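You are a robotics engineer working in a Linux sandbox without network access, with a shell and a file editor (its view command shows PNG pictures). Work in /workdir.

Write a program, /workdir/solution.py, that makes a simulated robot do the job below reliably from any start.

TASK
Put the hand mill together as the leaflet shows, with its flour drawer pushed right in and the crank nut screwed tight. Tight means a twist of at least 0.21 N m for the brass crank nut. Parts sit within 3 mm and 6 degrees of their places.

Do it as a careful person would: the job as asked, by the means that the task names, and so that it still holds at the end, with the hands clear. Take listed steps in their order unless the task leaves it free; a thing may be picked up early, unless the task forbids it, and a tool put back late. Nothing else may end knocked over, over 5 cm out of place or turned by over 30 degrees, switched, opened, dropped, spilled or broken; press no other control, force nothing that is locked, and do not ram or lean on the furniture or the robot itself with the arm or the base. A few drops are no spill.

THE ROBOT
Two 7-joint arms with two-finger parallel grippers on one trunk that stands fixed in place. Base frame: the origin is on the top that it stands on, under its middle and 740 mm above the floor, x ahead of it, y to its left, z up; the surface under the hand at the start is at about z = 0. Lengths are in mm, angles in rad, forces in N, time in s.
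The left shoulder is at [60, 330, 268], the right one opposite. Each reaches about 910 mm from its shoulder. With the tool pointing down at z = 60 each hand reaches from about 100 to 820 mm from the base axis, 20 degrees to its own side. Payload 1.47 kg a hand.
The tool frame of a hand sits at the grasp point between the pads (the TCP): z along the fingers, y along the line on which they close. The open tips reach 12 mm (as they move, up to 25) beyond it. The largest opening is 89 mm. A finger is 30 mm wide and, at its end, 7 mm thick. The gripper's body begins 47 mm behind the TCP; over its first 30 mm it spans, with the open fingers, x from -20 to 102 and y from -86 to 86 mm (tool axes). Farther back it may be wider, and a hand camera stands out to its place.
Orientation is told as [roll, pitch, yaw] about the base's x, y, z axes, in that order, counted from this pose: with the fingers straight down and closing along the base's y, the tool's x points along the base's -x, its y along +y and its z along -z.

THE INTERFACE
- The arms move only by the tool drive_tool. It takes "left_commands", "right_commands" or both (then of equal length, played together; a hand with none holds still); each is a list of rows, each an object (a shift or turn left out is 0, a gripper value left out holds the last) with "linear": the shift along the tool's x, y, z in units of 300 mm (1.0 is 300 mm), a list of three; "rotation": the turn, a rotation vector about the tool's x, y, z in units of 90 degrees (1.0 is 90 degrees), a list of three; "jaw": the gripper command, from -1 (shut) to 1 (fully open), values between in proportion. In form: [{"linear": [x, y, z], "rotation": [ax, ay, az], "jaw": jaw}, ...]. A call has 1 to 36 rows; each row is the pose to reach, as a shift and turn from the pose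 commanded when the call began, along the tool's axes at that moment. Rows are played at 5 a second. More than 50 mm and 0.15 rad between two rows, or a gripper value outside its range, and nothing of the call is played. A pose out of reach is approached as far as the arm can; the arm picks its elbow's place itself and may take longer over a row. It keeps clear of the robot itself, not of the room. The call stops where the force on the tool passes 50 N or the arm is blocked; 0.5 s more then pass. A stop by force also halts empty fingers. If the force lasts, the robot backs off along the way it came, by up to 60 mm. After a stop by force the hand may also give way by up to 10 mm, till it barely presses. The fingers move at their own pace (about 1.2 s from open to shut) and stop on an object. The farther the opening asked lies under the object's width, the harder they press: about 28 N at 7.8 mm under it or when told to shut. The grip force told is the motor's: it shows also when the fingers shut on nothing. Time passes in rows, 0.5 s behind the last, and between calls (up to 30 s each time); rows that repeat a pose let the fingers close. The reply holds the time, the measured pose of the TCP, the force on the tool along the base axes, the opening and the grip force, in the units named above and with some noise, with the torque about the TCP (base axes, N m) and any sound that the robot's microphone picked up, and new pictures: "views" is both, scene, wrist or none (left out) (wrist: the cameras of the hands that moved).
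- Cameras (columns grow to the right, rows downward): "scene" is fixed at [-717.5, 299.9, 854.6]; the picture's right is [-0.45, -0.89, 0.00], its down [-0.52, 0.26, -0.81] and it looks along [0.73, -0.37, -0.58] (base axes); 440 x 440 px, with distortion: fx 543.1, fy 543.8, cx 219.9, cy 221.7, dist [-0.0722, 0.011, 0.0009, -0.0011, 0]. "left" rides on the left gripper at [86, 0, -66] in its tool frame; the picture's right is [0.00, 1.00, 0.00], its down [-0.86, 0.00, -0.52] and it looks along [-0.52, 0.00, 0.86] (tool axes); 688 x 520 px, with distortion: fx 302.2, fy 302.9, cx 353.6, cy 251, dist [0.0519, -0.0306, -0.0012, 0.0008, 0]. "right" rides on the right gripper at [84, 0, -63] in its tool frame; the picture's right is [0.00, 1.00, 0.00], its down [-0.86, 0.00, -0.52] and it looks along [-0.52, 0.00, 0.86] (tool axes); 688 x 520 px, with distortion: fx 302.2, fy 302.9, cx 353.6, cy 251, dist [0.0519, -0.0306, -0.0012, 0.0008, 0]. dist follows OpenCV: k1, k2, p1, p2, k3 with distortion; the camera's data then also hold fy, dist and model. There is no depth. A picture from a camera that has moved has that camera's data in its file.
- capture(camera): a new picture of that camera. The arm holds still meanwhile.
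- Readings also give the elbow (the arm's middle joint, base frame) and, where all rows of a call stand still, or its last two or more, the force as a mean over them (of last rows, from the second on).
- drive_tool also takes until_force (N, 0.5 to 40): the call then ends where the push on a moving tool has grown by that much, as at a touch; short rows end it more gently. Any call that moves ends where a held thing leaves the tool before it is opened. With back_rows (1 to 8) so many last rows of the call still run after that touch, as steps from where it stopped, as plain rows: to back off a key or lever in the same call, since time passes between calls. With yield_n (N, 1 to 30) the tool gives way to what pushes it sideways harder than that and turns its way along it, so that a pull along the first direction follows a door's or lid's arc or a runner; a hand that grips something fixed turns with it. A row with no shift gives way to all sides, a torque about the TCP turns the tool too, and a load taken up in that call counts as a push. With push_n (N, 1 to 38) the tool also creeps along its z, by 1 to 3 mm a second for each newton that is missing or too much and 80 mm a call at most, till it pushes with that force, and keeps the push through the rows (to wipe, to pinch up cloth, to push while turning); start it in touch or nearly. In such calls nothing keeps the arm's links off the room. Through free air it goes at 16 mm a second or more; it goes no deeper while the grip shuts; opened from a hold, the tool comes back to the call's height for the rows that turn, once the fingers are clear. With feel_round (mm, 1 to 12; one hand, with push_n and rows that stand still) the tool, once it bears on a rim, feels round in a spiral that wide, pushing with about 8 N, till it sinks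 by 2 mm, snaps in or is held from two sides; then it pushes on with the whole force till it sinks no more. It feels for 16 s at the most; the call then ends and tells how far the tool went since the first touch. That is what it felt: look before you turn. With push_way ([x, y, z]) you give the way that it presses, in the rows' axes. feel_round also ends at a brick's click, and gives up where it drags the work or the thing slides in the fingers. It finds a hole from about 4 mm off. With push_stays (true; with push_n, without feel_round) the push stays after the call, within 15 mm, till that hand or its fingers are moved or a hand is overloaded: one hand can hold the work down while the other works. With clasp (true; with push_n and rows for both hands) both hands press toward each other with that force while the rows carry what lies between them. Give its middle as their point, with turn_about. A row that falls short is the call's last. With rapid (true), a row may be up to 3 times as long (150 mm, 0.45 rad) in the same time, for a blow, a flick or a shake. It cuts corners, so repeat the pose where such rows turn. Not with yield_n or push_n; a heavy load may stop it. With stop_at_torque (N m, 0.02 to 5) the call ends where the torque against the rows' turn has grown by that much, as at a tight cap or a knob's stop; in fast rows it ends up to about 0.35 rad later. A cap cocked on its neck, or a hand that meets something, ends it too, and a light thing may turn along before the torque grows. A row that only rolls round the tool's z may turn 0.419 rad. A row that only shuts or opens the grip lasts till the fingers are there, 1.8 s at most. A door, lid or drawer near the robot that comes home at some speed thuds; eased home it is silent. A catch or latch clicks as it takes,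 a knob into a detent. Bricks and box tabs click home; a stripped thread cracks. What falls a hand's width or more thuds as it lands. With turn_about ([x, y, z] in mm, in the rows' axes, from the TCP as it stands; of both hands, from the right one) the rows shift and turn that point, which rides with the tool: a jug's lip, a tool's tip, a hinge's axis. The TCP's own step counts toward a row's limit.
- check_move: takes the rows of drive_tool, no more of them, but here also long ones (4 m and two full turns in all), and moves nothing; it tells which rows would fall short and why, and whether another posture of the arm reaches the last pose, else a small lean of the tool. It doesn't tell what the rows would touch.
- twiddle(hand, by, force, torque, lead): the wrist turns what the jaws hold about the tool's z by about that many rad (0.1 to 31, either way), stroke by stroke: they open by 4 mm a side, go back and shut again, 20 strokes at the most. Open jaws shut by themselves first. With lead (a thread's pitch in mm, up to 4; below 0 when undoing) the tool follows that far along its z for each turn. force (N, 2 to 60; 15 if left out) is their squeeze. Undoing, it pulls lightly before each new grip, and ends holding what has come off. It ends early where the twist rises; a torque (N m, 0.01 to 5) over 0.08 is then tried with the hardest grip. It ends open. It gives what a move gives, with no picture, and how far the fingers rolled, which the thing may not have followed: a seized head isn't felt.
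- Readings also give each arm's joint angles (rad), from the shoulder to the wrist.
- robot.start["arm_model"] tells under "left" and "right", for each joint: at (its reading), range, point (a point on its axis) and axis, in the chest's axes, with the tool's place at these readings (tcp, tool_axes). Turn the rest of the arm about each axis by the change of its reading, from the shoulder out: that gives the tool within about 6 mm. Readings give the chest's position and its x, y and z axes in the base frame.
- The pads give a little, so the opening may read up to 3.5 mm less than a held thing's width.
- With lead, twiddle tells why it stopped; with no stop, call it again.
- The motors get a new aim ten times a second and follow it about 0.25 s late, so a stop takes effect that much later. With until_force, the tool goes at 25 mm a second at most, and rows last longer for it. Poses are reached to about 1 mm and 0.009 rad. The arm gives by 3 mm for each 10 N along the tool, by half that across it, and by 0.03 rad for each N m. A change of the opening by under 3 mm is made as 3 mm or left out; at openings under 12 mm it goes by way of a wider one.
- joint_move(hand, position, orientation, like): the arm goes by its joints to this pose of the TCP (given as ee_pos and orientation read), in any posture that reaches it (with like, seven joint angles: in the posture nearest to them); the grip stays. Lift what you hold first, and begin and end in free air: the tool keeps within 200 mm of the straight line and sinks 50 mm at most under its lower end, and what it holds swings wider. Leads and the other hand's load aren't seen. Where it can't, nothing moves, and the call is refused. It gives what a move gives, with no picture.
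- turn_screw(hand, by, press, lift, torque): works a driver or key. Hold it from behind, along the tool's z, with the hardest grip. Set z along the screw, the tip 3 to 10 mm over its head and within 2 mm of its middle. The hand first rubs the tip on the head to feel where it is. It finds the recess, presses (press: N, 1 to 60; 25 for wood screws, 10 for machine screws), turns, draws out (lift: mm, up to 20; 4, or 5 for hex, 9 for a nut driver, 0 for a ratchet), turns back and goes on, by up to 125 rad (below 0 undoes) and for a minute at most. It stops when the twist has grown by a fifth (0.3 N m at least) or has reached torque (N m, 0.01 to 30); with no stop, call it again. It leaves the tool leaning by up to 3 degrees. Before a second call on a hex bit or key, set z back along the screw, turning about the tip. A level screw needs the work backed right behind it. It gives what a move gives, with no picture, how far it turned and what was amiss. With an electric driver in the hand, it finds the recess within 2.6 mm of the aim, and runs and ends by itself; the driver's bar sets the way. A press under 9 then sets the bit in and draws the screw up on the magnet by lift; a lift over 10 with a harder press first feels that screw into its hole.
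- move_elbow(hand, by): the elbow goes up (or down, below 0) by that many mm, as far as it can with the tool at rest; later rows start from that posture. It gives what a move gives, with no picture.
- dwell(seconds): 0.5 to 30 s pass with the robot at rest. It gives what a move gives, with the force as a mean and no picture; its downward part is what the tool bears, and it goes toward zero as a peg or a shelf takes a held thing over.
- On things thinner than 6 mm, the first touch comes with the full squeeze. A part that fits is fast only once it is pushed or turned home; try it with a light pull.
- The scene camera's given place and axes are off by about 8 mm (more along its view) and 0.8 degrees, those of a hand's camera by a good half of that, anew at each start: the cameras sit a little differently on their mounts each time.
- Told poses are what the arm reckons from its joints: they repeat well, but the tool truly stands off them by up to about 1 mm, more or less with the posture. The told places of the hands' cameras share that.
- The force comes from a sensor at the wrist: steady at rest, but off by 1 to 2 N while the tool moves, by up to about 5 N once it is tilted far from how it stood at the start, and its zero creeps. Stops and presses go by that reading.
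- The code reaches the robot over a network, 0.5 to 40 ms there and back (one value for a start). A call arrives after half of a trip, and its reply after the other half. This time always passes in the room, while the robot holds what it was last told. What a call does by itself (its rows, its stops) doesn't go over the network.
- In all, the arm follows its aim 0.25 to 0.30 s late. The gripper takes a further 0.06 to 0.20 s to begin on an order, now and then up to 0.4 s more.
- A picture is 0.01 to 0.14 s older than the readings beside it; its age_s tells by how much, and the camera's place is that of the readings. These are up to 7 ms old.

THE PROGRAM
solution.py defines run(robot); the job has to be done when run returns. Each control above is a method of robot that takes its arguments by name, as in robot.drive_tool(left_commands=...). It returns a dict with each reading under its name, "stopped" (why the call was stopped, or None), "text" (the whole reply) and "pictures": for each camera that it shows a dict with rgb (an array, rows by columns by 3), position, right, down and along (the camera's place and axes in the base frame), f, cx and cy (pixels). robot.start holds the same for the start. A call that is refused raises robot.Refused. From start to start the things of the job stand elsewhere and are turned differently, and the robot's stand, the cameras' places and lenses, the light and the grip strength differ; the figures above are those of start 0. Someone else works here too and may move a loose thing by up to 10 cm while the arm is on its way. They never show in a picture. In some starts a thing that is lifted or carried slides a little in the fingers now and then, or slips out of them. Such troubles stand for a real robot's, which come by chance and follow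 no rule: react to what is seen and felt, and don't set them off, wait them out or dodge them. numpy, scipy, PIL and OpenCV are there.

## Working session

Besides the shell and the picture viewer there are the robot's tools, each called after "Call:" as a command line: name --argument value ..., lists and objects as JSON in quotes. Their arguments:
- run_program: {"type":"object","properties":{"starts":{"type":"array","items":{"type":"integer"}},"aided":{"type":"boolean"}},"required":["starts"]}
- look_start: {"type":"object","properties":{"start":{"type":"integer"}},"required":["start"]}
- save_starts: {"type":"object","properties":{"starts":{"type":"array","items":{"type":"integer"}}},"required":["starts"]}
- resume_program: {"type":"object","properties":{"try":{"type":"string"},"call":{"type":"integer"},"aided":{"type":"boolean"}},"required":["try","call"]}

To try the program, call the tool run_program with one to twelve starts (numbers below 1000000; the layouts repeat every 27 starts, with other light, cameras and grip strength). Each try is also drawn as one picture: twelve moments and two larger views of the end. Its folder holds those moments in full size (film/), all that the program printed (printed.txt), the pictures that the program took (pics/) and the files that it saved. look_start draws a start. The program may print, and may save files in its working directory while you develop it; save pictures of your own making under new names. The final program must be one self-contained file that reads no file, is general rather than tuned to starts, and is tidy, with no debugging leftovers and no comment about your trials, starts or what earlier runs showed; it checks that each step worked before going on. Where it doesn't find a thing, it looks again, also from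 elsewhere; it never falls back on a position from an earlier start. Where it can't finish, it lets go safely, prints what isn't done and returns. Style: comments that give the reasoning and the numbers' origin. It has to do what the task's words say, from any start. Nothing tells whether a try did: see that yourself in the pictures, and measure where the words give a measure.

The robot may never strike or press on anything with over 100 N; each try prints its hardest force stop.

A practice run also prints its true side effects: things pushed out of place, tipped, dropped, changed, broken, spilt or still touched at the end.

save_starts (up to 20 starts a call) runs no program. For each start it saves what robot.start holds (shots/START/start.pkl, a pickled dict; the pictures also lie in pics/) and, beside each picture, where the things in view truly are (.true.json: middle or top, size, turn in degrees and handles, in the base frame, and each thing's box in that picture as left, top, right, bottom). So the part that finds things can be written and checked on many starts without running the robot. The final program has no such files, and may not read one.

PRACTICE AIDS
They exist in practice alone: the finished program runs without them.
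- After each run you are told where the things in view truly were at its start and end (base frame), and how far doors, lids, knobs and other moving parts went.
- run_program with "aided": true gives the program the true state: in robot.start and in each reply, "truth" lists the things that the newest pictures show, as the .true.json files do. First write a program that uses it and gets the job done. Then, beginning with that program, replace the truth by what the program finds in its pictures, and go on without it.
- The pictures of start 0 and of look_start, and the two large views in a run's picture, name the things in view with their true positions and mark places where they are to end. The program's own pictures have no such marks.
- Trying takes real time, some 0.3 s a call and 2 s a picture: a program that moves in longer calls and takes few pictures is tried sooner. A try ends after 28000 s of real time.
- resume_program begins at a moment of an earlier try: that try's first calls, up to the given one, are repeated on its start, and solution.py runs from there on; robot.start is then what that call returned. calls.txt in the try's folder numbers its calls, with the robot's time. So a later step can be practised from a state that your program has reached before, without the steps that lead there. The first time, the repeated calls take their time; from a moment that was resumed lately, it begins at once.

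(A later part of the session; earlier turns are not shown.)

```bash
cd /workdir/dev/src; cat 20_parts.py 22_mill.py
```

```text
# ---------------------------------------------------------------------------------------------
# Describing things
# ---------------------------------------------------------------------------------------------
# An edge is a row of marks: place (3), the way out of the material (3), the way along (3),
# side and step. side: some edges show well only where the wall at them faces away from the camera
# (FAR) or toward it (NEAR). step: 1 where the picture gets brighter going out, -1 darker, 0 either.
ANY, FAR, NEAR = 0, -1, 1
TABLE, OAK, SAND, WALNUT, STONE, IRON, BRASS, BLUE, PAPER, STEEL, HOLE = range(11)


def circle(radius, z, side=ANY, step=0, x=0.0, y=0.0):
    """A negative radius is a hole's."""
    angles = np.linspace(0, 2 * np.pi, 4 * int(3 + abs(radius) / 3), endpoint=False)
    out = rot_z(angles)[..., 0]
    return np.c_[out * abs(radius) + (x, y, z), out * np.sign(radius), rot_z(angles)[..., 1],
                 np.tile([side, step], (len(out), 1))]


def line(start, end, out, side=ANY, step=0):
    length = np.linalg.norm(np.subtract(end, start))
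    count = 4 + int(length / 6)
    # The ends are left out: corners are rounded.
    places = np.linspace(start, end, 2 * count + 3)[2:-2:2]
    return np.c_[places, np.tile([*out, *np.subtract(end, start) / length, side, step], (count, 1))]


def rectangle(x0, x1, y0, y1, z, side=ANY, step=0, hole=False, sides=range(4)):
    """sides: 0 lies at y0, 1 at x1, 2 at y1, 3 at x0."""
    corners = np.array([(x0, y0, z), (x1, y0, z), (x1, y1, z), (x0, y1, z), (x0, y0, z)], float)
    outs = np.array([(0, -1, 0), (1, 0, 0), (0, 1, 0), (-1, 0, 0)]) * (-1 if hole else 1)
    return np.concatenate([line(corners[k], corners[k + 1], outs[k], side, step) for k in sides])


def square(width, z, side=ANY, step=0):
    """A negative width is a hole's."""
    half = abs(width) / 2
    return rectangle(-half, half, -half, half, z, side, step, hole=width < 0)


def outline_of_wall(eye, r0, z0, r1, z1, x=0.0):
    """The two lines at which a cylinder's or cone's wall turns away from an eye."""
    grazing = (r0 + (r1 - r0) * (eye[2] - z0) / (z1 - z0)) / np.hypot(eye[0] - x, eye[1])
    if abs(grazing) > 0.7:
        return []
    outs = rot_z(np.arctan2(eye[1], eye[0] - x) + np.arccos(grazing) * np.array([1, -1]))[..., 0]
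    return [line(r0 * out + (x, 0, z0), r1 * out + (x, 0, z1), out) for out in outs]


class Thing:
    """Something on the table: its shape, and where it is known to be."""

    def __init__(self, name, pieces, edges, symmetry=1, margin=2.0):
        """pieces: (material, solid); a HOLE is cut out of the pieces before it. edges: those that
        show from above. symmetry: how many turns about z look alike; 0 for a round thing."""
        self.name, self.pieces = name, pieces
        self.edges = np.concatenate(edges)
        self.symmetry, self.margin = symmetry, margin
        self.height = max(pose[2, 3] + size[2] for pose, size in self.solids)
        self.middle = np.mean([bound(outline_points(self.solids), axis=0) for bound in (np.min, np.max)], axis=0)
        self.radius = np.linalg.norm(outline_points(self.solids) - self.middle, axis=1).max()
        self.pose = None  # in the base frame, while it stands
        self.in_hand = None  # in the tool's axes, while it is held
        self.fallen = False  # it may then lie any way up

    @property
    def solids(self):
        return [solid for material, solid in self.pieces if material != HOLE]

    @property
    def held(self):
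        return self.in_hand is not None

    @property
    def on_table(self):
        """Whether it stands there upright."""
        return self.pose[2, 3] < 4 and self.pose[2, 2] > np.cos(0.08)

    def settle(self):
        """On the table, its height and tilt are known better than pictures tell them."""
        self.pose, self.fallen = upright(*self.pose[:2, 3], 0, yaw_of(self.pose)), False

    def edges_from(self, eye):
        """The marks to look for from a place, which is given in the thing's axes."""
        if not self.fallen:
            return self.edges
        under, walls = UNDERSIDES[self.name]
        under = np.concatenate(under)
        return np.concatenate([self.edges[self.edges[:, 2] < eye[2]], under[under[:, 2] > eye[2]]]
                              + [edge for wall in walls for edge in outline_of_wall(eye, *wall)])

    def move(self, by):
        """by: a pose in the thing's own axes."""
        if self.held:
            self.in_hand = self.in_hand @ by
        else:
            self.pose = self.pose @ by

    def take_in(self, part):
        """Makes a part, where it stands, a piece of this thing."""
        own = inverse(self.pose) @ part.pose
        edges = part.edges.copy()
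        edges[:, :9] = (edges[:, :9].reshape(-1, 3) @ own[:3, :3].T).reshape(-1, 9)
        edges[:, :3] += own[:3, 3]
        self.edges = np.r_[self.edges, edges]
        self.pieces = self.pieces + [(material, *placed(own, [solid])) for material, solid in part.pieces]

    def grains(self, spacing):
        """Points that fill the thing, and the material at each."""
        corners = outline_points(self.solids)
        axes = [np.arange(low + 0.6, high, spacing) for low, high in zip(corners.min(0), corners.max(0))]
        points = np.stack(np.meshgrid(*axes), -1).reshape(-1, 3)
        materials = np.full(len(points), HOLE)
        for material, solid in self.pieces:
            materials[Solids([solid]).distance(points)[:, 0] <= 0] = material
        return points[materials != HOLE], materials[materials != HOLE]


def open_fingers():
    """The outline that the open fingers show to their hand's camera, in tool axes."""
    edges = []
    for side in (1, -1):
        pad, back = 44.75 * side, 51.6 * side
        edges += [line((-13, pad, 11.65), (13, pad, 11.65), (0, -side, 0), step=1),
                  line((-15.2, pad, 10), (-15.2, pad, -26), (0, -side, 0), step=1),
                  line((14.5, 47 * side, 11.5), (14.5, back, 11.5), (0, 0, 1), step=1),
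                  line((15.35, back, 10), (15.35, back, -3), (0, side, 0), step=1)]
    fingers = Thing("fingers", [(IRON, drum(1, 0, 1))], edges)
    fingers.in_hand = np.eye(4)
    return fingers


# The leaflet is an A3 sheet that leans at 60.6 degrees; this is the middle of its lower edge.
SHEET = pose_of((0, -96.5, 0), axis_turn(np.radians(60.6), 1, 2))


IN_HOLDER = upright(z=8)  # the shaft's pose in its holder


def mill_things():
    """The mill's parts and what else stands on the table, as measured in close-up pictures.

    Each has its origin at its foot, on the mill's axis; the drawer's lies at the foot of its
    front's inner face. The base's and the drawer's fronts look along -y, the crank's knob along x.
    """
    return {thing.name: thing for thing in [
        Thing("base",
              [(IRON, block(-75, 75, -115, 75, 0, 14)), (OAK, block(-65, 65, -70, 65, 14, 62)),
               (IRON, drum(49, 62, 70)), (HOLE, drum(42.4, 62, 71)),
               (STEEL, block(-10, 10, -10, 10, 62, 84)), (STEEL, drum(5, 84, 98))],
              [rectangle(-74.6, 74.6, -114.6, 74.6, 13.2, FAR, 1),
               rectangle(-64.8, 64.8, -69.8, 64.8, 61, ANY, -1),
               circle(48.8, 69.4, FAR, 1), circle(48.9, 62.2, NEAR, 1), circle(-42.4, 67.4, FAR, 1)],
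              margin=1.5),
        Thing("drawer",
              [(OAK, block(-28, 28, 0, 70, 0, 30)), (HOLE, block(-24, 24, 4, 66, 4, 31)),
               (WALNUT, block(-31, 31, -8, 0, 0, 39)), (WALNUT, block(-9.5, 9.5, -30, -8, 10, 29))],
              [rectangle(-27.9, 27.9, 0, 69.9, 30.2, FAR, -1, sides=(1, 2, 3)),
               rectangle(-27.5, 27.5, 0, 69.5, 0, NEAR, sides=(1, 2, 3)),
               rectangle(-24.2, 24.2, 3.9, 66, 30.5, FAR, -1, hole=True),
               rectangle(-30.7, 30.7, -7.8, -0.1, 38.6, FAR),
               line((-31, -7.5, 0), (31, -7.5, 0), (0, -1, 0), NEAR)]
              + [line((31 * side, -7, 0), (31 * side, -7, 39), (side, 0, 0), FAR) for side in (1, -1)]),
        Thing("bed stone", [(STONE, drum(29, 0, 24)), (HOLE, block(-10, 10, -10, 10, -1, 25))],
              [circle(28.9, 23.3), circle(28.9, 0, NEAR), square(-19.9, 23.8, ANY, -1)], symmetry=4),
        Thing("runner stone", [(SAND, drum(29, 0, 24)), (STEEL, drum(12.3, 24, 40)), (HOLE, drum(7, -1, 41))],
              [circle(29, 22.9, ANY, -1), circle(28.9, 0, NEAR), circle(12.1, 39.5, ANY, -1),
               square(-14, 39.5, FAR, -1)]
              + [circle(-3.4, 23.3, ANY, -1, x, y) for x, y in ((16, 0), (0, 16), (-16, 0), (0, -16))], symmetry=4),
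        Thing("casing", [(OAK, drum(42, 0, 66)), (HOLE, drum(33, -1, 67))],
              [circle(42, 65.5, ANY, -1), circle(-32.9, 63.9, FAR, -1), circle(41.7, 0, NEAR)], symmetry=0),
        Thing("cover",
              [(WALNUT, drum(31, 0, 7)), (WALNUT, drum(42, 7, 15)), (WALNUT, drum(27, 15, 27)),
               (HOLE, drum(19.6, -1, 28))],
              [circle(41.9, 14.3, FAR), circle(41.8, 6.9, NEAR), circle(26.7, 26.1, NEAR, -1),
               circle(-19.6, 25.3, ANY, -1)], symmetry=0),
        Thing("hopper",
              [(BLUE, drum(18, 0, 14)), (BLUE, drum(24, 14, 24)), (BLUE, drum(30, 24, 31)), (BLUE, drum(37, 31, 38)),
               (BLUE, drum(43.5, 38, 60)), (HOLE, drum(40, 42, 61)),
               (BRASS, drum(11.2, 42, 60)), (HOLE, drum(7.3, -1, 61))],
              [circle(43.6, 59.7, FAR), circle(43.7, 42.5, NEAR), circle(-40.5, 59.6, ANY, -1),
               circle(11.4, 59.5, ANY, -1), circle(-9.2, 59.9, FAR, -1), circle(-7.3, 57.7, NEAR, -1)], symmetry=0),
        Thing("holder", [(WALNUT, block(-40, 40, -40, 40, 0, 8)), (WALNUT, drum(15, 8, 40)), (HOLE, drum(8, 8, 41))],
              [square(79.7, 7.1, FAR), square(80, 0.4, NEAR)], symmetry=4),
        Thing("shaft", [(STEEL, drum(7.2, 0, 121)), (STEEL, drum(6.5, 121, 131)), (STEEL, drum(4, 131, 144))],
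              [circle(3, 143.4)], symmetry=4),
        Thing("crank",
              [(IRON, block(-55, 76, -8, 8, 0, 5)), (IRON, drum(12.5, 0, 12)), (IRON, drum(17.5, 0, 15, x=-55)),
               (WALNUT, drum(11, 5, 42, x=70)), (WALNUT, drum(8, 42, 46, x=70))],
              [circle(12.5, 11.1, FAR), circle(12.2, 0.2, NEAR, 1), square(-10.6, 11.8),
               circle(17.8, 13.1, FAR, 1, x=-55), circle(16, 0.2, NEAR, 1, x=-55),
               circle(11, 39.4, x=70),
               rectangle(13, 58, -8, 8, 4.8, FAR, 1, sides=(0, 2)),
               rectangle(13, 58, -8, 8, 0.5, NEAR, 1, sides=(0, 2)),
               rectangle(-36, -13, -8, 8, 4.8, FAR, 1, sides=(0, 2))]),
        Thing("nut", [(BRASS, drum(8.5, 0, 5)), (BRASS, drum(14.7, 5, 17)), (HOLE, drum(4, -1, 18))],
              [circle(14.8, 16.8, ANY, -1), circle(14.6, 4.7, NEAR), circle(-4, 16.4, ANY, -1)], symmetry=0),
        Thing("leaflet",
              [(PAPER, *placed(SHEET, [block(-210, 210, 0, 305, -7, 3)])),
               (PAPER, block(-210, 210, -96, 97, 0, 2)), (PAPER, block(-135, 135, 35, 90, 0, 220))],
              [rectangle(-210, 210, -96, 97, 2, ANY, -1, sides=(0, 1, 3)),
               line((-210, -96, 2), (-210, 53, 265), (-1, 0, 0), ANY, -1),
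               line((210, -96, 2), (210, 53, 265), (1, 0, 0), ANY, -1)], margin=4),
    ]}


# For parts that have fallen: the edges that show from below, and the round walls whose outlines
# show from the side, as (radius, height) of either end and the place of their axis.
UNDERSIDES = {
    "drawer": ([rectangle(-28, 28, 0, 70, 0, sides=(1, 2, 3)), rectangle(-31, 31, -8, 0, 0, sides=(0, 1, 3)),
                rectangle(-28, 28, 0, 70, 30, NEAR, sides=(1, 2, 3)), rectangle(-31, 31, -8, 0, 39, NEAR)], []),
    "bed stone": ([circle(29, 0), square(-23.5, 0), circle(29, 24, NEAR)], [(29, 0, 29, 24)]),
    "runner stone": ([circle(29, 0), circle(-6, 0), circle(29, 24, NEAR), circle(12.3, 40, NEAR)],
                     [(29, 0, 29, 24), (12.3, 24, 12.3, 40)]),
    "casing": ([circle(42, 0.5), circle(-33, 2, FAR), circle(41.7, 66, NEAR)], [(42, 0, 42, 66)]),
    "cover": ([circle(31, 0), circle(-19.6, 0), circle(42, 7, FAR), circle(42, 15, NEAR), circle(27, 27, NEAR)], []),
    "hopper": ([circle(18, 0), circle(-15, 0), circle(11, 2), circle(23, 14), circle(43.6, 42.5, FAR), circle(43.6, 60, NEAR)],
               [(18, 0, 18, 14), (21, 20, 43.6, 42.5), (43.6, 42.5, 43.6, 60)]),
    "shaft": ([square(10, 0, FAR), circle(3, 143.4, NEAR)], [(7.1, 18, 7.1, 121), (4, 132, 4, 143)]),
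    "crank": ([circle(12.5, 0, FAR), circle(12.5, 12, NEAR), square(-10.6, 0), circle(17.5, 0, FAR, x=-55),
               circle(17.5, 15, NEAR, x=-55), rectangle(13, 76, -8, 8, 0, FAR, sides=(0, 1, 2)),
               rectangle(13, 58, -8, 8, 5, NEAR, sides=(0, 2)), rectangle(-36, -13, -8, 8, 0, FAR, sides=(0, 2)),
               circle(9, 45, NEAR, x=70)], [(10.5, 12, 11, 39, 70)]),
    "nut": ([circle(8.5, 0), circle(-4.5, 0), circle(14.7, 5), circle(14.7, 17, NEAR)], [(14.7, 5, 14.7, 17)])}
```

```bash
cd /workdir/dev/src; cat 30_view.py 32_fit.py 34_find.py
```

```text
# ---------------------------------------------------------------------------------------------
# Pictures
# ---------------------------------------------------------------------------------------------
# A colour is told against the table's in the same picture, which takes out light and colour cast,
# as logarithms: brightness, red over green, blue over green. For each material, as measured in
# pictures: its colour in full light, that in shade, and how far its hue may stray from between them.
COLOURS = {TABLE: ((0.35, 0.08, 0.02), (-0.7, -0.03, -0.03), 0.07),
           OAK: ((0.55, 0.48, -0.24), (-0.7, 0.66, -0.5), 0.07),
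           SAND: ((0.5, 0.44, -0.15), (-0.5, 0.5, -0.22), 0.06),
           WALNUT: ((0.0, 0.6, -0.14), (-1.1, 0.88, -0.52), 0.08),
           STONE: ((0.3, 0.41, 0.0), (-0.3, 0.4, -0.02), 0.06),
           IRON: ((-0.4, 0.39, 0.03), (-1.4, 0.36, 0.0), 0.08),
           BRASS: ((0.55, 0.44, -0.45), (-0.1, 0.6, -0.87), 0.13),
           BLUE: ((-0.4, 0.15, 0.38), (-1.0, -0.3, 0.58), 0.2),
           PAPER: ((0.8, 0.4, 0.02), (0.1, 0.42, -0.02), 0.07),
           STEEL: ((0.7, 0.4, 0.01), (-0.3, 0.3, 0.0), 0.07)}


def told_pose(picture):
    axes = np.array([picture["right"], picture["down"], picture["along"]]).T
    return pose_of(picture["position"], Rotation.from_matrix(axes).as_matrix())


class View:
    """One picture, with its camera and with the robot's own parts that stand in it."""

    def __init__(self, picture, tool, mount, robot_spheres):
        """mount: the camera's error (shift, rotation vector), shared by all its pictures."""
        self.smooth = cv2.GaussianBlur(np.asarray(picture["rgb"], np.float32), (0, 0), 0.7)
        self.tool = tool
        self.told = told_pose(picture)
        self.mount = mount
        self.focal = np.array([picture["f"], picture.get("fy", picture["f"])])
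        self.middle = np.array([picture["cx"], picture["cy"]])
        self.distortion = picture.get("dist", np.zeros(5))
        self.robot_spheres = robot_spheres
        self.draw_robot()
        red, green, blue = cv2.split(self.smooth)
        # The table is the only large thing in the room that is blue-green.
        self.table = ((green > 1.15 * red + 3) & (blue > red + 2) & (green > 0.9 * blue)
                      & (green > 25))
        self.likenesses = {}

    def likeness(self, material):
        """For each pixel, from 0 to 255, how much it looks like a material."""
        if material not in self.likenesses:
            table = np.median(self.smooth[self.table], axis=0) if self.table.any() else 100
            red, green, blue = cv2.split(np.log((self.smooth + 8) / np.float32(table + 8)))
            lit, shaded, stray = COLOURS[material]
            scale = np.float32([3.5, 1, 1]) * np.float32(stray)
            colour = (cv2.merge([(red + green + blue) / 3, red - green, blue - green]) - np.float32(lit)) / scale
            way = np.float32(np.subtract(shaded, lit)) / scale
            off = colour - (colour @ way / (way @ way)).clip(0, 1)[..., None] * way
            self.likenesses[material] = np.uint8(255 / (1 + (off ** 2).sum(-1) ** 2))
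        return self.likenesses[material]

    @property
    def pose(self):
        return self.told @ small_move(self.mount)

    def pixels_of(self, local):
        """Pixels of points in the camera's axes; far off the picture for those out of sight."""
        depth = np.maximum(local[..., 2], 1e-3)
        x, y = local[..., 0] / depth, local[..., 1] / depth
        r2 = x * x + y * y
        k1, k2, p1, p2, k3 = self.distortion
        gain = 1 + r2 * (k1 + r2 * (k2 + r2 * k3))
        bent = np.stack([x * gain + 2 * p1 * x * y + p2 * (r2 + 2 * x * x),
                         y * gain + p1 * (r2 + 2 * y * y) + 2 * p2 * x * y], -1)
        # Beyond the picture's corners (r2 = 2.1) the lens's polynomial folds back.
        return np.where(r2[..., None] < 2.3, bent * self.focal + self.middle, -1000.0)

    def project(self, points):
        return self.pixels_of(carried(inverse(self.pose), points))

    @staticmethod
    def sample(image, pixels, border=cv2.BORDER_CONSTANT):
        grid = pixels.reshape(len(pixels), -1, 2).astype(np.float32)
        values = cv2.remap(image, grid, None, cv2.INTER_LINEAR, borderMode=border)
        return values.reshape(pixels.shape[:-1] + image.shape[2:])

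    def draw_robot(self):
        """For each pixel, how far the robot's own parts let the camera see."""
        self.sight = np.full(self.smooth.shape[:2], 1e4, np.float32)
        centres, radii = self.robot_spheres
        local = carried(inverse(self.pose), centres)
        distance = np.linalg.norm(local, axis=1)
        angles = np.linspace(0, 2 * np.pi, 14, endpoint=False)[:, None]
        for k in np.argsort(-distance):
            radius = radii[k] + 2.5
            if local[k, 2] > 10 and distance[k] > radius + 25:
                u = np.cross(local[k], [0.01, 1, 0])
                v = np.cross(local[k], u)
                rim = np.cos(angles) * u / np.linalg.norm(u) + np.sin(angles) * v / np.linalg.norm(v)
                rim = local[k] + rim * radius / np.sqrt(1 - (radius / distance[k]) ** 2)
                pixels = rim[:, :2] / np.maximum(rim[:, 2:], 5) * self.focal + self.middle
                cv2.fillConvexPoly(self.sight, cv2.convexHull(pixels.round().astype(np.int32)),
                                   float(distance[k] - radius))
        cv2.rectangle(self.sight, (0, 0), (self.smooth.shape[1] - 1, self.smooth.shape[0] - 1), 0, 7)

    def shows(self, points, pixels):
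        """Which points lie in the picture and not behind the robot."""
        nearest = self.sample(self.sight, np.round(pixels))
        return nearest > np.linalg.norm(points - self.pose[:3, 3], axis=-1)


def grid_points(xs, ys, z):
    return np.stack(np.broadcast_arrays(xs[:, None], ys, float(z)), -1)


def seen_table(views):
    """Points (x, y) at which the pictures show bare table."""
    xs, ys = np.arange(-300, 1300, 6.0), np.arange(-1200, 1200, 6.0)
    points = grid_points(xs, ys, 0)
    table = np.zeros(points.shape[:2], np.uint8)
    for view in views:
        # At a flat angle a small error of the camera moves a point far.
        eye = view.pose[:3, 3]
        steep = np.linalg.norm(points - eye, axis=-1) < 2.2 * eye[2]
        table |= steep & (view.sample(np.float32(view.table), view.project(points)) > 0.9)
    table = cv2.morphologyEx(table, cv2.MORPH_OPEN, np.ones((7, 7), np.uint8))
    # Gaps that things and arms leave are bridged; stray green in the room is left out.
    _, patches = cv2.connectedComponents(cv2.dilate(table, np.ones((13, 13), np.uint8)))
    main = np.bincount(patches[table > 0], minlength=1).argmax()
    return points[(table > 0) & (patches == main), :2]


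# ---------------------------------------------------------------------------------------------
# Measuring: fitting the things' edges to pictures
# ---------------------------------------------------------------------------------------------

def play_of(deviations, about=np.eye(4)):
    """How far a fit may move a thing: the inverse covariance of small moves in the thing's axes.

    deviations: of the shift and the rotation vector, counted at the pose about.
    """
    turn = about[:3, :3].T
    change = np.kron(np.eye(2), turn)
    change[:3, 3:] = turn @ np.cross(about[:3, 3], np.eye(3))
    return change.T @ np.diag(np.array(deviations, float) ** -2) @ change


STANDING = [50, 50, 0.8, 0.002, 0.002, 0.05]  # in z, the told poses are true to about 1 mm
RIGID = play_of([0.2, 0.2, 0.2, 0.002, 0.002, 0.002])
NO_TURN = np.diag([0, 0, 0, 0, 0, 1e8])  # a round thing's turn cannot be seen
MOUNT = play_of([5, 5, 10, 0.01, 0.01, 0.01])  # the task's figures for the hands' cameras


class Sighting:
    """One thing in one picture: which of its edges should show, and where they do."""

    def __init__(self, view, thing, others=()):
        """others: further solids that may stand in the line of sight."""
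        self.view, self.thing = view, thing
        pose, eye = self.pose, view.pose[:3, 3]
        edges = thing.edges_from(carried(inverse(pose), eye))
        points = carried(pose, edges[:, :3])
        to_eye = (eye - points) / np.linalg.norm(eye - points, axis=1, keepdims=True)
        facing = (edges[:, 3:6] @ pose[:3, :3].T * to_eye).sum(1)
        side = edges[:, 9]
        use = (side == ANY) | (side * facing > 0.03)
        use &= view.shows(points, view.project(points))
        if use.any():
            use[use] = ~Solids(placed(pose, thing.solids) + list(others)).hide(points[use], eye)
        self.edges = edges[use]

    @property
    def pose(self):
        return self.view.tool @ self.thing.in_hand if self.thing.held else self.thing.pose

    def expected(self, pose):
        """The marks' pixels, and unit vectors across the edges there, for one pose or many."""
        places, out, along = np.split(self.edges[:, :9], 3, axis=1)
        pixels, ahead, outside = (self.view.project(carried(pose, points))
                                  for points in (places, places + 0.2 * along, places + 0.2 * out))
        across = (ahead - pixels)[..., ::-1] * [1, -1]
        across *= np.sign((across * (outside - pixels)).sum(-1, keepdims=True))
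        return pixels, across / np.maximum(np.linalg.norm(across, axis=-1, keepdims=True), 1e-9)

    def contrast(self, pixels, across, offsets):
        """The change of colour per pixel across the edges, at offsets from the marks."""
        across = across[..., None, :]
        places = pixels[..., None, :] + offsets[:, None] * across
        slope = self.view.sample(self.view.smooth, places + 0.5 * across, cv2.BORDER_REPLICATE)
        slope -= self.view.sample(self.view.smooth, places - 0.5 * across, cv2.BORDER_REPLICATE)
        right_way = self.edges[:, 10, None] * slope.sum(-1) >= 0
        return np.sqrt((slope ** 2).mean(-1)) * right_way

    def strength(self, poses):
        """For each pose, how many marks the picture would clearly show."""
        contrast = self.contrast(*self.expected(poses), np.array([-1.0, 0.0, 1.0]))
        return np.tanh(contrast.max(-1) / 14).sum(-1)

    def find(self, reach):
        """Looks for each mark up to reach pixels to either side of where it should be."""
        pixels, self.across = self.expected(self.pose)
        offsets = np.arange(-reach - 0.5, reach + 0.6, 0.5)
        contrast = self.contrast(pixels, self.across, offsets)
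        left, middle, right = contrast[:, :-2], contrast[:, 1:-1], contrast[:, 2:]
        peaks = middle * ((middle > left) & (middle >= right))
        best = np.arange(len(peaks)), (peaks * np.exp(-(offsets[1:-1] / reach) ** 2)).argmax(1)
        between_samples = 0.25 * (left - right)[best] / np.minimum((left + right - 2 * middle)[best], -1e-6)
        self.found = pixels + (offsets[1:-1][best[1]] + between_samples.clip(-0.25, 0.25))[:, None] * self.across
        # The grain alone makes slopes of about 1.5 levels a pixel.
        self.weight = np.clip((peaks[best] - 2) / 6, 0, 1)

    def misses(self):
        """In pixels, and their slopes for small moves of the thing and of the camera."""
        to_camera = inverse(self.view.pose) @ self.pose
        own = self.edges[:, :3]
        local = carried(to_camera, own)
        pixels = self.view.pixels_of(local + np.r_[np.zeros((1, 3)), 0.01 * np.eye(3)][:, None])
        misses = ((pixels - self.found) * self.across).sum(-1)
        slope = (misses[1:] - misses[0]).T / 0.01
        own_slope = slope @ to_camera[:3, :3]
        return misses[0], np.c_[own_slope, np.cross(own, own_slope), -slope, -np.cross(local, slope)]

    def agreeing(self):
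        """How many marks lie where the pose puts them."""
        return ((np.abs(self.misses()[0]) < 1) & (self.weight > 0.1)).sum()


def fit(sightings, play, reaches=(5, 3, 2), calibrate=False):
    """Moves the things (and, to calibrate, the cameras) till their edges match the pictures, and
    tells the share of the marks that then agree.

    play: for each thing, how far it may move. Gauss-Newton steps, in which marks that lie far off
    count less and less as the reach of the search shrinks.
    """
    sightings = [sighting for sighting in sightings if len(sighting.edges)]
    if not sightings:
        return 0.0
    things = list(dict.fromkeys(sighting.thing for sighting in sightings))
    mounts = {id(sighting.view.mount): sighting.view.mount for sighting in sightings}
    columns_of = dict(zip(things + list(mounts), np.arange(6 * len(things) + 6 * len(mounts)).reshape(-1, 6)))
    stiffness = block_diag(*[play[thing] + NO_TURN * (thing.symmetry == 0) for thing in things],
                           *[MOUNT if calibrate else 1e8 * RIGID] * len(mounts))
    moved = np.r_[np.zeros(6 * len(things)), np.concatenate(list(mounts.values())) * calibrate]
    for reach in reaches:
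        for sighting in sightings:
            sighting.find(reach)
        for scale in (reach / 2, reach / 3, reach / 4):
            normal, pull = stiffness.copy(), stiffness @ moved
            for sighting in sightings:
                misses, slopes = sighting.misses()
                # Neighbouring marks share their errors, so one counts as if it were 1 px off.
                weight = sighting.weight / (1 + (misses / scale) ** 2) ** 2
                columns = np.r_[columns_of[sighting.thing], columns_of[id(sighting.view.mount)]]
                normal[np.ix_(columns, columns)] += slopes.T * weight @ slopes
                pull[columns] += slopes.T * weight @ misses
            step = -np.linalg.solve(normal, pull)
            moved += step
            for key, mount in mounts.items():
                mount += step[columns_of[key]] * calibrate
            for thing in things:
                thing.move(small_move(step[columns_of[thing]]))
    return (sum(sighting.agreeing() for sighting in sightings)
            / sum(len(sighting.edges) for sighting in sightings))


# ---------------------------------------------------------------------------------------------
# Finding: where the pictures show a thing's colours
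# ---------------------------------------------------------------------------------------------

def spread_out(items, count):
    return items[np.random.default_rng(0).permutation(len(items))[:count]]


class Chart:
    """A piece of the table, in layers: how well the pictures agree on a material at each place."""

    def __init__(self, views, low, high, cell):
        self.views, self.cell = views, cell
        self.xs, self.ys = (np.arange(a, b, cell) for a, b in zip(low, high))
        self.traces, self.layers = {}, {}

    def trace(self, z):
        """For each picture: the cells of a layer that it shows, their pixels and their weight.
        Near, steep views count most."""
        if z not in self.traces:
            points, self.traces[z] = grid_points(self.xs, self.ys, z), []
            for view in self.views:
                pixels, to_eye = view.project(points), view.pose[:3, 3] - points
                weight = view.shows(points, pixels) * (400 * to_eye[..., 2] / (to_eye ** 2).sum(-1)).clip(0, 2) ** 2
                cells = np.flatnonzero(weight > 0.01)
                columns, rows = np.int32(pixels.reshape(-1, 2)[cells].round().T)
                self.traces[z].append((np.int32(cells), rows * view.sight.shape[1] + columns,
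                                       np.float16(weight.flat[cells])))
        return self.traces[z]

    def layer(self, material, z):
        z = 1.5 * self.cell * round(z / (1.5 * self.cell))
        if (material, z) not in self.layers:
            total, weights = np.zeros((2, len(self.xs) * len(self.ys)), np.float32)
            for view, (cells, pixels, weight) in zip(self.views, self.trace(z)):
                shown = view.likeness(material).ravel()[pixels] / np.float32(255)
                if material == TABLE:
                    # A place through which one picture sees the table is empty; the others may be blocked.
                    total[cells] = np.maximum(total[cells], shown * (weight > 0.03))
                else:
                    total[cells] += shown * weight
                    weights[cells] += weight
            self.layers[material, z] = (total if material == TABLE else total / (0.05 + weights)).reshape(len(self.xs), -1)
        return self.layers[material, z]

    @staticmethod
    def mean_at(layers, cells):
        """For each place, the mean of the layers at so many cells from it."""
        total = np.zeros_like(layers[0])
        rows, columns = total.shape
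        for layer, (i, j) in zip(layers, cells):
            total[max(-i, 0):max(rows - i, 0), max(-j, 0):max(columns - j, 0)] += \
                layer[max(i, 0):max(rows + i, 0), max(j, 0):max(columns + j, 0)]
        return total / len(layers)

    def match(self, points, materials):
        """For each place, from 0 to 1: are the grains' top faces there, with bare table round them?"""
        order = np.argsort(-points[:, 2])
        cells, top = np.unique(np.round(points[order, :2] / self.cell).astype(int), axis=0, return_index=True)
        heights, materials = points[order[top], 2], materials[order[top]]
        score = weights = 0
        for material in np.unique(materials):
            # A small piece of another material tells which way a thing is turned, so it counts extra.
            own = np.flatnonzero(materials == material)
            some, weight = spread_out(own, 60), len(own) ** 0.7
            score += weight * self.mean_at([self.layer(material, z) for z in heights[some]], cells[some])
            weights += weight
        corner = cells.min(0) - 5
        free = np.ones(cells.max(0) - corner + 6, np.uint8)
        free[tuple((cells - corner).T)] = 0
        filled = cv2.fillConvexPoly(np.ones_like(free), cv2.convexHull((cells - corner)[:, ::-1]), 0)
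        gap = cv2.distanceTransform(free, cv2.DIST_L2, 3)
        halo = spread_out(np.argwhere((gap > 1.5) & (gap < 3.5) & (filled > 0)) + corner, 50)
        bare = self.mean_at([self.layer(TABLE, 0)] * len(halo), halo)
        some = spread_out(points, 80)
        empty = self.mean_at([self.layer(TABLE, z) for z in some[:, 2]], np.round(some[:, :2] / self.cell).astype(int))
        return (0.1 + score / weights) * (0.2 + bare) * (1 - empty) ** 3

    def guesses(self, thing, yaws, allowed, count):
        """(score, level frame) for where the thing may rest on the table, turned by one of the yaws.
        allowed: a test of places for its middle."""
        points, materials = thing.grains(0.6 * self.cell)
        points = carried(inverse(thing.level), points)
        middle = (points.min(0) + points.max(0)) / 2
        frames = [upright(yaw=yaw) @ upright(*-middle[:2]) for yaw in yaws]
        scores = np.array([self.match(carried(frame, points), materials) for frame in frames])
        places = grid_points(self.xs, self.ys, 0)
        scores *= allowed(places)
        found = []
        for _ in range(count):
            turn, i, j = np.unravel_index(scores.argmax(), scores.shape)
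            found.append((scores[turn, i, j], pose_of(places[i, j]) @ frames[turn]))
            # The next guess has to lie elsewhere, or be turned another way.
            alike = np.abs(wrap(yaws - yaws[turn])) < 0.6
            near = np.linalg.norm(places - places[i, j], axis=-1) < 6 * self.cell
            scores[alike[:, None, None] & near] = 0
        return found
```

```bash
cd /workdir/dev/src; cat 40_move.py
```

```text
# ---------------------------------------------------------------------------------------------
# Keeping clear, and moving
# ---------------------------------------------------------------------------------------------
OPEN = 88.8  # the largest opening
TRAVEL_SLACK = 15.0  # kept on top of all margins while an arm goes by its joints
CARRY_LEG = 90.0  # a move by the joints takes a second or so: a load then goes at 0.1 m/s
SWEEP = np.array([450, 450, 300, 350, 150, 200, 60.0])  # roughly, mm of arm moved per rad


def outline_points(solids):
    """Points round the foot and the top of solids: enough to tell whether they would touch."""
    points = []
    for pose, (a, b, half_height, radius) in solids:
        if radius:
            angles = np.linspace(0, 2 * np.pi, 10 if radius > 15 else 4, endpoint=False)
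            rim = radius * np.c_[np.cos(angles), np.sin(angles)]
        else:
            rim = [(x, y) for x in np.linspace(-a, a, 2 + int(a / 12))
                   for y in np.linspace(-b, b, 2 + int(b / 12)) if abs(x) == a or abs(y) == b]
        points += [carried(pose, np.array([(x, y, z) for x, y in rim]))
                   for z in (-half_height, half_height)]
    return np.concatenate(points)


class Clearance:
    """Tells the slack of one arm: its least distance from anything, less the margin for it.

    The margins follow the models' accuracy: fingers and things are known to a millimetre or two,
    the links' spheres to about 10 mm, the wall to about 15 mm.
    """

    def __init__(self, arm, opening, load=(), skip=(), load_skip=None, other_q=None):
        """load: solids that the hand holds, in tool axes. skip: things left out. load_skip: things
        that the load is meant to meet; given this, it may meet the table, too. other_q: postures
        of the other arm to keep clear of, instead of its present one."""
        self.arm = arm
        room = arm.room
        hand = hand_spheres(opening)
        points = outline_points(load) if load else np.zeros((0, 3))
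        self.hand = np.r_[hand, np.c_[points, np.zeros(len(points))]]
        self.radius = np.r_[LINKS[:, 4], self.hand[:, 3]]
        self.grown = self.radius + np.select([self.radius > 40, self.radius > 10], [10, 3], 0.5)
        is_load = self.radius == 0
        self.on_table = np.where(is_load & (load_skip is not None), -np.inf, self.grown)
        solids = MAST + room.unknown
        margins, names = [6.0] * len(solids), [""] * len(solids)
        for name, thing in room.things.items():
            if name not in skip and thing.pose is not None and not thing.held:
                solids += placed(thing.pose, thing.solids)
                margins += [thing.margin] * len(thing.solids)
                names += [name] * len(thing.solids)
        self.solids = Solids(solids)
        self.allowance = (self.grown[:, None] + margins).astype(np.float32)
        self.allowance[np.ix_(is_load, np.isin(names, list(load_skip or ())))] = -np.inf
        other = room.other(arm)
        centres, radii = other.spheres(other.q if other_q is None else other_q, hand_spheres(other.opening))
        self.other = centres.reshape(-1, 3)
        self.other_radius = np.resize(radii, len(self.other))
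        self.walls = room.walls
        link = np.r_[LINKS[:, 0], np.full(len(self.hand), 6)]
        self.moving = np.arange(len(link)) >= 5  # the first five spheres are the fixed pedestal
        big = (self.radius > 10) | is_load | (np.arange(len(link)) % 4 == 0)
        # The robot itself keeps the hand up to 22 mm off the spheres of the pedestal and upper arm.
        self.own_pairs = [(np.flatnonzero(big & (link == 6)), np.flatnonzero(link <= 1), 24),
                          (np.flatnonzero(np.isin(link, (4, 5))), np.flatnonzero(link <= 1), 8),
                          (np.flatnonzero(big & (link == 6)), np.flatnonzero(np.isin(link, (2, 3))), 8)]

    def surroundings(self, centres, which):
        """The slack of the chosen spheres toward all but the arm itself."""
        slack = (self.solids.distance(centres) - self.allowance[which]).min(-1)
        slack = np.minimum(slack, centres[..., 2] - self.on_table[which])
        if len(self.walls):
            to_wall = -(centres[..., :2] @ self.walls[:, :2].T + self.walls[:, 2]).max(-1)
            slack = np.minimum(slack, to_wall - self.grown[which] - 15)
        to_other = (cdist(centres.reshape(-1, 3), self.other) - self.other_radius).min(1)
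        return np.minimum(slack, to_other.reshape(slack.shape) - self.grown[which] - 8).min(-1)

    def of_hand(self, tools):
        centres = np.array([carried(tool, self.hand[:, :3]) for tool in tools])
        return self.surroundings(centres, slice(len(LINKS), None))

    def of_postures(self, q):
        centres, _ = self.arm.spheres(q, self.hand)
        slack = self.surroundings(centres[:, self.moving], self.moving)
        for far, near, margin in self.own_pairs:
            gaps = np.linalg.norm(centres[:, far, None] - centres[:, None, near], axis=-1)
            gaps -= self.radius[far, None] + self.radius[near] + margin
            slack = np.minimum(slack, gaps.min((1, 2)))
        return slack

    def best_posture(self, tools):
        """(cost, posture) to begin with for going straight through the poses, or None.

        In straight moves the arm changes its joints as little as it can, so each posture is
        followed by the nearest one at the next pose.
        """
        steps = [tools[0]]
        for goal in tools[1:]:
            steps += between(steps[-1], goal, 35, 0.3)
        if self.of_hand(steps).min() < 0:
            return None
        trail = []
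        for tool in steps:
            options = self.arm.postures(tool)
            if not len(options):
                return None
            trail.append(options[cdist(trail[-1], options).argmin(1)] if trail else options)
        trail = np.stack(trail, 1)
        trail = trail[np.abs(np.diff(trail, axis=1)).max((1, 2), initial=0) < 0.45]
        cost = self.arm.strain(trail).max(1, initial=0)
        order = np.argsort(cost)
        for begin in range(0, len(order), 24):
            batch = order[begin:begin + 24:2]
            slack = self.of_postures(trail[batch].reshape(-1, 7)).reshape(len(batch), -1).min(1)
            if slack.max() >= 0:
                total = np.where(slack >= 0, cost[batch] + 4 / (slack + 2).clip(2, 20), np.inf)
                return total.min(), trail[batch[total.argmin()], 0]
        return None


class Journey:
    """Finds postures between which an arm can go by its joints, from one posture to another."""

    def __init__(self, clearance, start, goal, slack):
        self.clearance, self.arm, self.slack = clearance, clearance.arm, slack
        self.ends = np.array([start, goal])
        self.end_slack = clearance.of_postures(self.ends)

    def spare(self, q):
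        """The slack asked for tapers toward the ends, which may lie close to things."""
        near = cdist(q * SWEEP, self.ends * SWEEP)
        asked = np.minimum((self.end_slack - 0.5 + 0.002 * self.slack * near).min(1), self.slack)
        return self.clearance.of_postures(q) - asked

    @staticmethod
    def steps(a, b):
        return np.linspace(a, b, 3 + int(np.abs((b - a) * SWEEP).sum() / 25))

    def toll(self, a, b):
        """What a leg costs on top of its length."""
        q = self.steps(a, b)
        if self.spare(q[2::5]).min() < 0 or self.spare(q).min() < 0:
            return np.inf
        # A load is best carried no more tilted than it is at the ends.
        tilts = np.arccos(-self.arm.frames(np.r_[self.ends, q])[1][:, 6, 2, 2].clip(-1, 1))
        return 2500 * max(0.0, tilts.max() - tilts[:2].max() - 0.25) if self.arm.load else 0.0

    def shortest(self, nodes):
        """The best route over way points, or None; a leg is tested only once a route wants it."""
        nodes = np.r_[self.ends, nodes[self.spare(nodes) >= 0]]
        length = cdist(nodes * SWEEP, nodes * SWEEP)
        cost, tested = length + length ** 2 / 3000 + 60, set()
        for _ in range(500):
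            total, before = dijkstra(cost, indices=0, return_predecessors=True)
            if not np.isfinite(total[1]):
                break
            route = [1]
            while route[0]:
                route.insert(0, before[route[0]])
            legs = [leg for leg in zip(route, route[1:]) if leg not in tested]
            if not legs:
                return list(nodes[route])
            for a, b in legs:
                tested |= {(a, b), (b, a)}
                cost[a, b] = cost[b, a] = cost[a, b] + self.toll(nodes[a], nodes[b])
        return None

    def grow(self, tree, toward):
        """Adds a branch to a tree (a list of routes), as far as it is free; tells whether it got there."""
        route = tree[cdist([toward * SWEEP], [each[-1] * SWEEP for each in tree]).argmin()]
        q = self.steps(route[-1], toward)
        free = 1
        while free < len(q) and self.spare(q[free:free + 3]).min() >= 0:
            free += 3
        if free > 1:
            tree.append(route + [q[:free][-1]])
        return free >= len(q)

    def explore(self, nodes):
        """For narrow ways: trees grow from both ends toward random postures till they meet."""
        trees, random = [[[end]] for end in self.ends], self.arm.random
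        for count in range(1500):
            one, other = trees[count % 2], trees[1 - count % 2]
            middle = one[random.integers(len(one))][-1] if count % 4 < 2 else random.choice(nodes)
            size = len(one)
            self.grow(one, np.clip(middle + random.normal(0, 0.25, 7), self.arm.low + 0.1, self.arm.high - 0.1))
            if len(one) > size and self.grow(other, one[-1][-1]):
                route = trees[0][-1] + trees[1][-1][-2::-1]
                return self.shortest(np.array(route[1:-1])) or route
        return None

    def route(self):
        if self.toll(*self.ends) == 0:
            return list(self.ends)
        nodes = self.arm.way_points(*self.ends)
        return self.shortest(nodes) or (self.explore(nodes) if self.slack < TRAVEL_SLACK else None)


def between(start, goal, step, turn):
    """Evenly spaced poses on the straight way from start to goal, without start."""
    six = six_of(inverse(start) @ goal)
    count = int(max(np.linalg.norm(six[:3]) / step, np.linalg.norm(six[3:]) / turn)) + 1
    return [start @ small_move(six * k / count) for k in range(1, count + 1)]


class Arm(Build):
    """One arm with its hand: readings and moves."""

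    def __init__(self, name, robot, room):
        super().__init__(name, robot.start)
        self.robot, self.room = robot, room
        self.random = np.random.default_rng(1)
        self.load = self.hold = None  # the thing in the hand, and the grip on it
        self.read(robot.start)
        self.aim = self.tool  # the commanded pose, from which rows count
        self.home = self.q  # where it waits while the other arm works
        self.mount = np.zeros(6)
        self.camera = inverse(self.tool) @ told_pose(robot.start["pictures"][name])

    def read(self, reply):
        turn = Rotation.from_euler("xyz", reply[self.name + "_orientation"]).as_matrix()
        self.tool = pose_of(reply[self.name + "_ee_pos"], turn) @ DOWN
        self.q = np.array(reply[self.name + "_joint angles"]) * self.signs
        self.opening = reply[self.name + "_grip_width"]
        self.force = np.array(reply[self.name + "_contact_force"])
        self.moment = np.array(reply[self.name + "_moment"])

    def call(self, control, aim, **arguments):
        """Runs a control that is meant to leave the commanded pose at aim."""
        reply = getattr(self.robot, control)(**arguments)
        self.room.last_arm = self
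        for arm in self.room.arms:
            arm.read(reply)
        # Readings scatter by up to 1.5 mm about the commanded pose, so the aim is the better guess
        # of it, unless the call ended elsewhere. A touch puts the tool off it, too.
        went_there = is_near(self.tool, aim, *((6, 0.06) if "until_force" in arguments else (2, 0.02)))
        self.aim = aim if went_there and not reply["stopped"] and "push_n" not in arguments else self.tool
        if self.load and ("held thing left" in (reply["stopped"] or "") or self.opening < self.hold.width - 6):
            thing = self.unload()
            raise Trouble(f"the {thing.name} slipped out of the fingers", thing)
        return reply

    def unload(self):
        thing = self.load
        thing.pose = self.tool @ thing.in_hand
        thing.in_hand = self.load = None
        return thing

    def play(self, poses, opening=None, **options):
        rows = []
        for pose in poses:
            six = six_of(inverse(self.aim) @ pose)
            rows.append({"linear": (six[:3] / 300).tolist(),
                         "rotation": (six[3:] / (np.pi / 2)).tolist()})
            if opening is not None:
                rows[-1]["jaw"] = float(np.clip(2 * opening / OPEN - 1, -1, 1))
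        return self.call("drive_tool", poses[-1], **{self.name + "_commands": rows}, **options)

    def straight(self, goal, step=25, **options):
        """Goes straight to a pose at step mm a row. Tells whether it got there unstopped."""
        poses = between(self.aim, goal, step, 0.12)
        for rows in (poses[begin:begin + 36] for begin in range(0, len(poses), 36)):
            if self.play(rows, **options)["stopped"]:
                return False
            if not is_near(self.tool, rows[-1], 12, 0.15):
                raise Trouble(f"the {self.name} arm could not follow its way")
        return True

    def go(self, goal, step=25):
        """A straight move through free air."""
        if not self.straight(goal, step):
            raise Trouble(f"the {self.name} hand was held up on its way")

    def grip(self, opening):
        aim = self.aim
        self.play([aim], opening)
        self.aim = aim

    def view_of(self, picture):
        # A picture comes without readings, but with the place of its camera.
        tool = told_pose(picture) @ inverse(self.camera)
        return View(picture, tool, self.mount, self.room.robot_spheres())

    def look(self):
        return self.view_of(self.robot.capture(camera=self.name)["pictures"][self.name])

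    def clearance(self):
        """For the arm as it is now."""
        load = placed(self.load.in_hand, self.load.solids) if self.load else ()
        return Clearance(self, self.opening, load)

    def rise(self, height):
        """Backs straight up, till nothing of hand and load is under that height or room runs out."""
        clearance = self.clearance()
        lowest = (carried(self.aim, clearance.hand[:, :3])[:, 2] - clearance.hand[:, 3]).min()
        q, by = self.q, 0
        slack = min(clearance.of_postures(q[None])[0], 0)
        while by < max(height - lowest, 30):
            options = self.postures(raised(self.aim, by + 15))
            q = options[cdist([q], options).argmin()] if len(options) else None
            # At first the fingers may still be round a thing.
            if q is None or (by >= 60 and clearance.of_postures(q[None])[0] < slack):
                break
            by += 15
        self.play(between(self.aim, raised(self.aim, by), 12, 1), until_force=15)

    def way_points(self, start, goal):
        """Postures to travel by: above both ends, and scattered over the arm's reach."""
        found = []
        for end in (start, goal):
            for height in (30, 70, 120, 180, 250):
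                options = self.postures(raised(self.tool_at(end), height))
                found += list(options[np.argsort(cdist([end], options)[0])[:1]])
        while len(found) < 170:
            place = self.random.uniform([-150, -650, -100], [650, 650, 170]) + self.shoulder
            options = self.postures(upright(*place, self.random.uniform(0, 7)) @ DOWN)
            if len(options):
                # Mostly easy postures, but some like those at the ends, should these be odd.
                like = (start, goal, None, None)[len(found) % 4]
                cost = (self.strain(options * [1, 1, 1, 1, 1, 1, 0]) if like is None
                        else cdist([like[:6]], options[:, :6])[0])
                q = options[cost.argmin()]
                share = np.linalg.norm((q - [start, goal])[:, :6] * SWEEP[:6], axis=1) + 1
                q[6] = (start[6] * share[1] + goal[6] * share[0]) / share.sum()
                q[6] = np.clip(q[6] + self.random.normal(0, 0.4), -2.8, 2.8)
                found.append(q)
        # Postures round the direct way, for where the arm has to change its build on the way.
        nearby = np.linspace(start, goal, 60) + self.random.normal(0, 0.3, (60, 7))
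        return np.r_[found, nearby[self.room_to_limits(nearby).min(1) > 0.1]]

    def try_travel(self, goal):
        """Goes to a posture by the joints, round all that is known to be in the way."""
        for _ in range(3):
            routes = (Journey(self.clearance(), self.q, goal, slack).route() for slack in (TRAVEL_SLACK, 6))
            route = next(filter(None, routes), None)
            if not route:
                break
            # With the upper arm upright, two joints share one axis and may end otherwise than asked.
            if (all(self.leg(a, b) for a, b in zip(route, route[1:]))
                    or is_near(self.tool, self.tool_at(goal), 3, 0.03)):
                return True
        return False

    def travel(self, goal):
        if not self.try_travel(goal):
            raise Trouble(f"the {self.name} arm found no free way")

    def leg(self, start, goal):
        """joint_move takes another posture where the tool would stray 200 mm from the straight
        line or sink by 50 mm, so a leg is halved till it keeps well within that."""
        q = np.linspace(start, goal, 9)
        places = self.frames(q)[0][:, 6]
        stray = np.linalg.norm(places - np.linspace(places[0], places[-1], 9), axis=1).max()
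        sink = places[[0, -1], 2].min() - places[:, 2].min()
        hurried = self.load and np.linalg.norm(places[-1] - places[0]) > CARRY_LEG
        if stray > 80 or sink > 20 or np.abs(goal - start)[:6].max() > 1.2 or hurried:
            return self.leg(start, q[4]) and self.leg(q[4], goal)
        tool = self.tool_at(goal)
        turn = (tool @ DOWN)[:3, :3]
        yaw = np.arctan2(turn[1, 0], turn[0, 0])
        rest = rot_z(-yaw) @ turn
        angles = np.array([np.arctan2(-rest[1, 2], rest[1, 1]), np.arctan2(-rest[2, 0], rest[0, 0]), yaw])
        try:
            reply = self.call("joint_move", tool, hand=self.name, position=tool[:3, 3].tolist(),
                              orientation=angles.tolist(), like=(goal * self.signs).tolist())
        except self.robot.Refused:
            return False
        if reply["stopped"]:
            raise Trouble(f"the {self.name} arm met something on its way")
        return np.abs(self.q - goal).max() < 0.3
```

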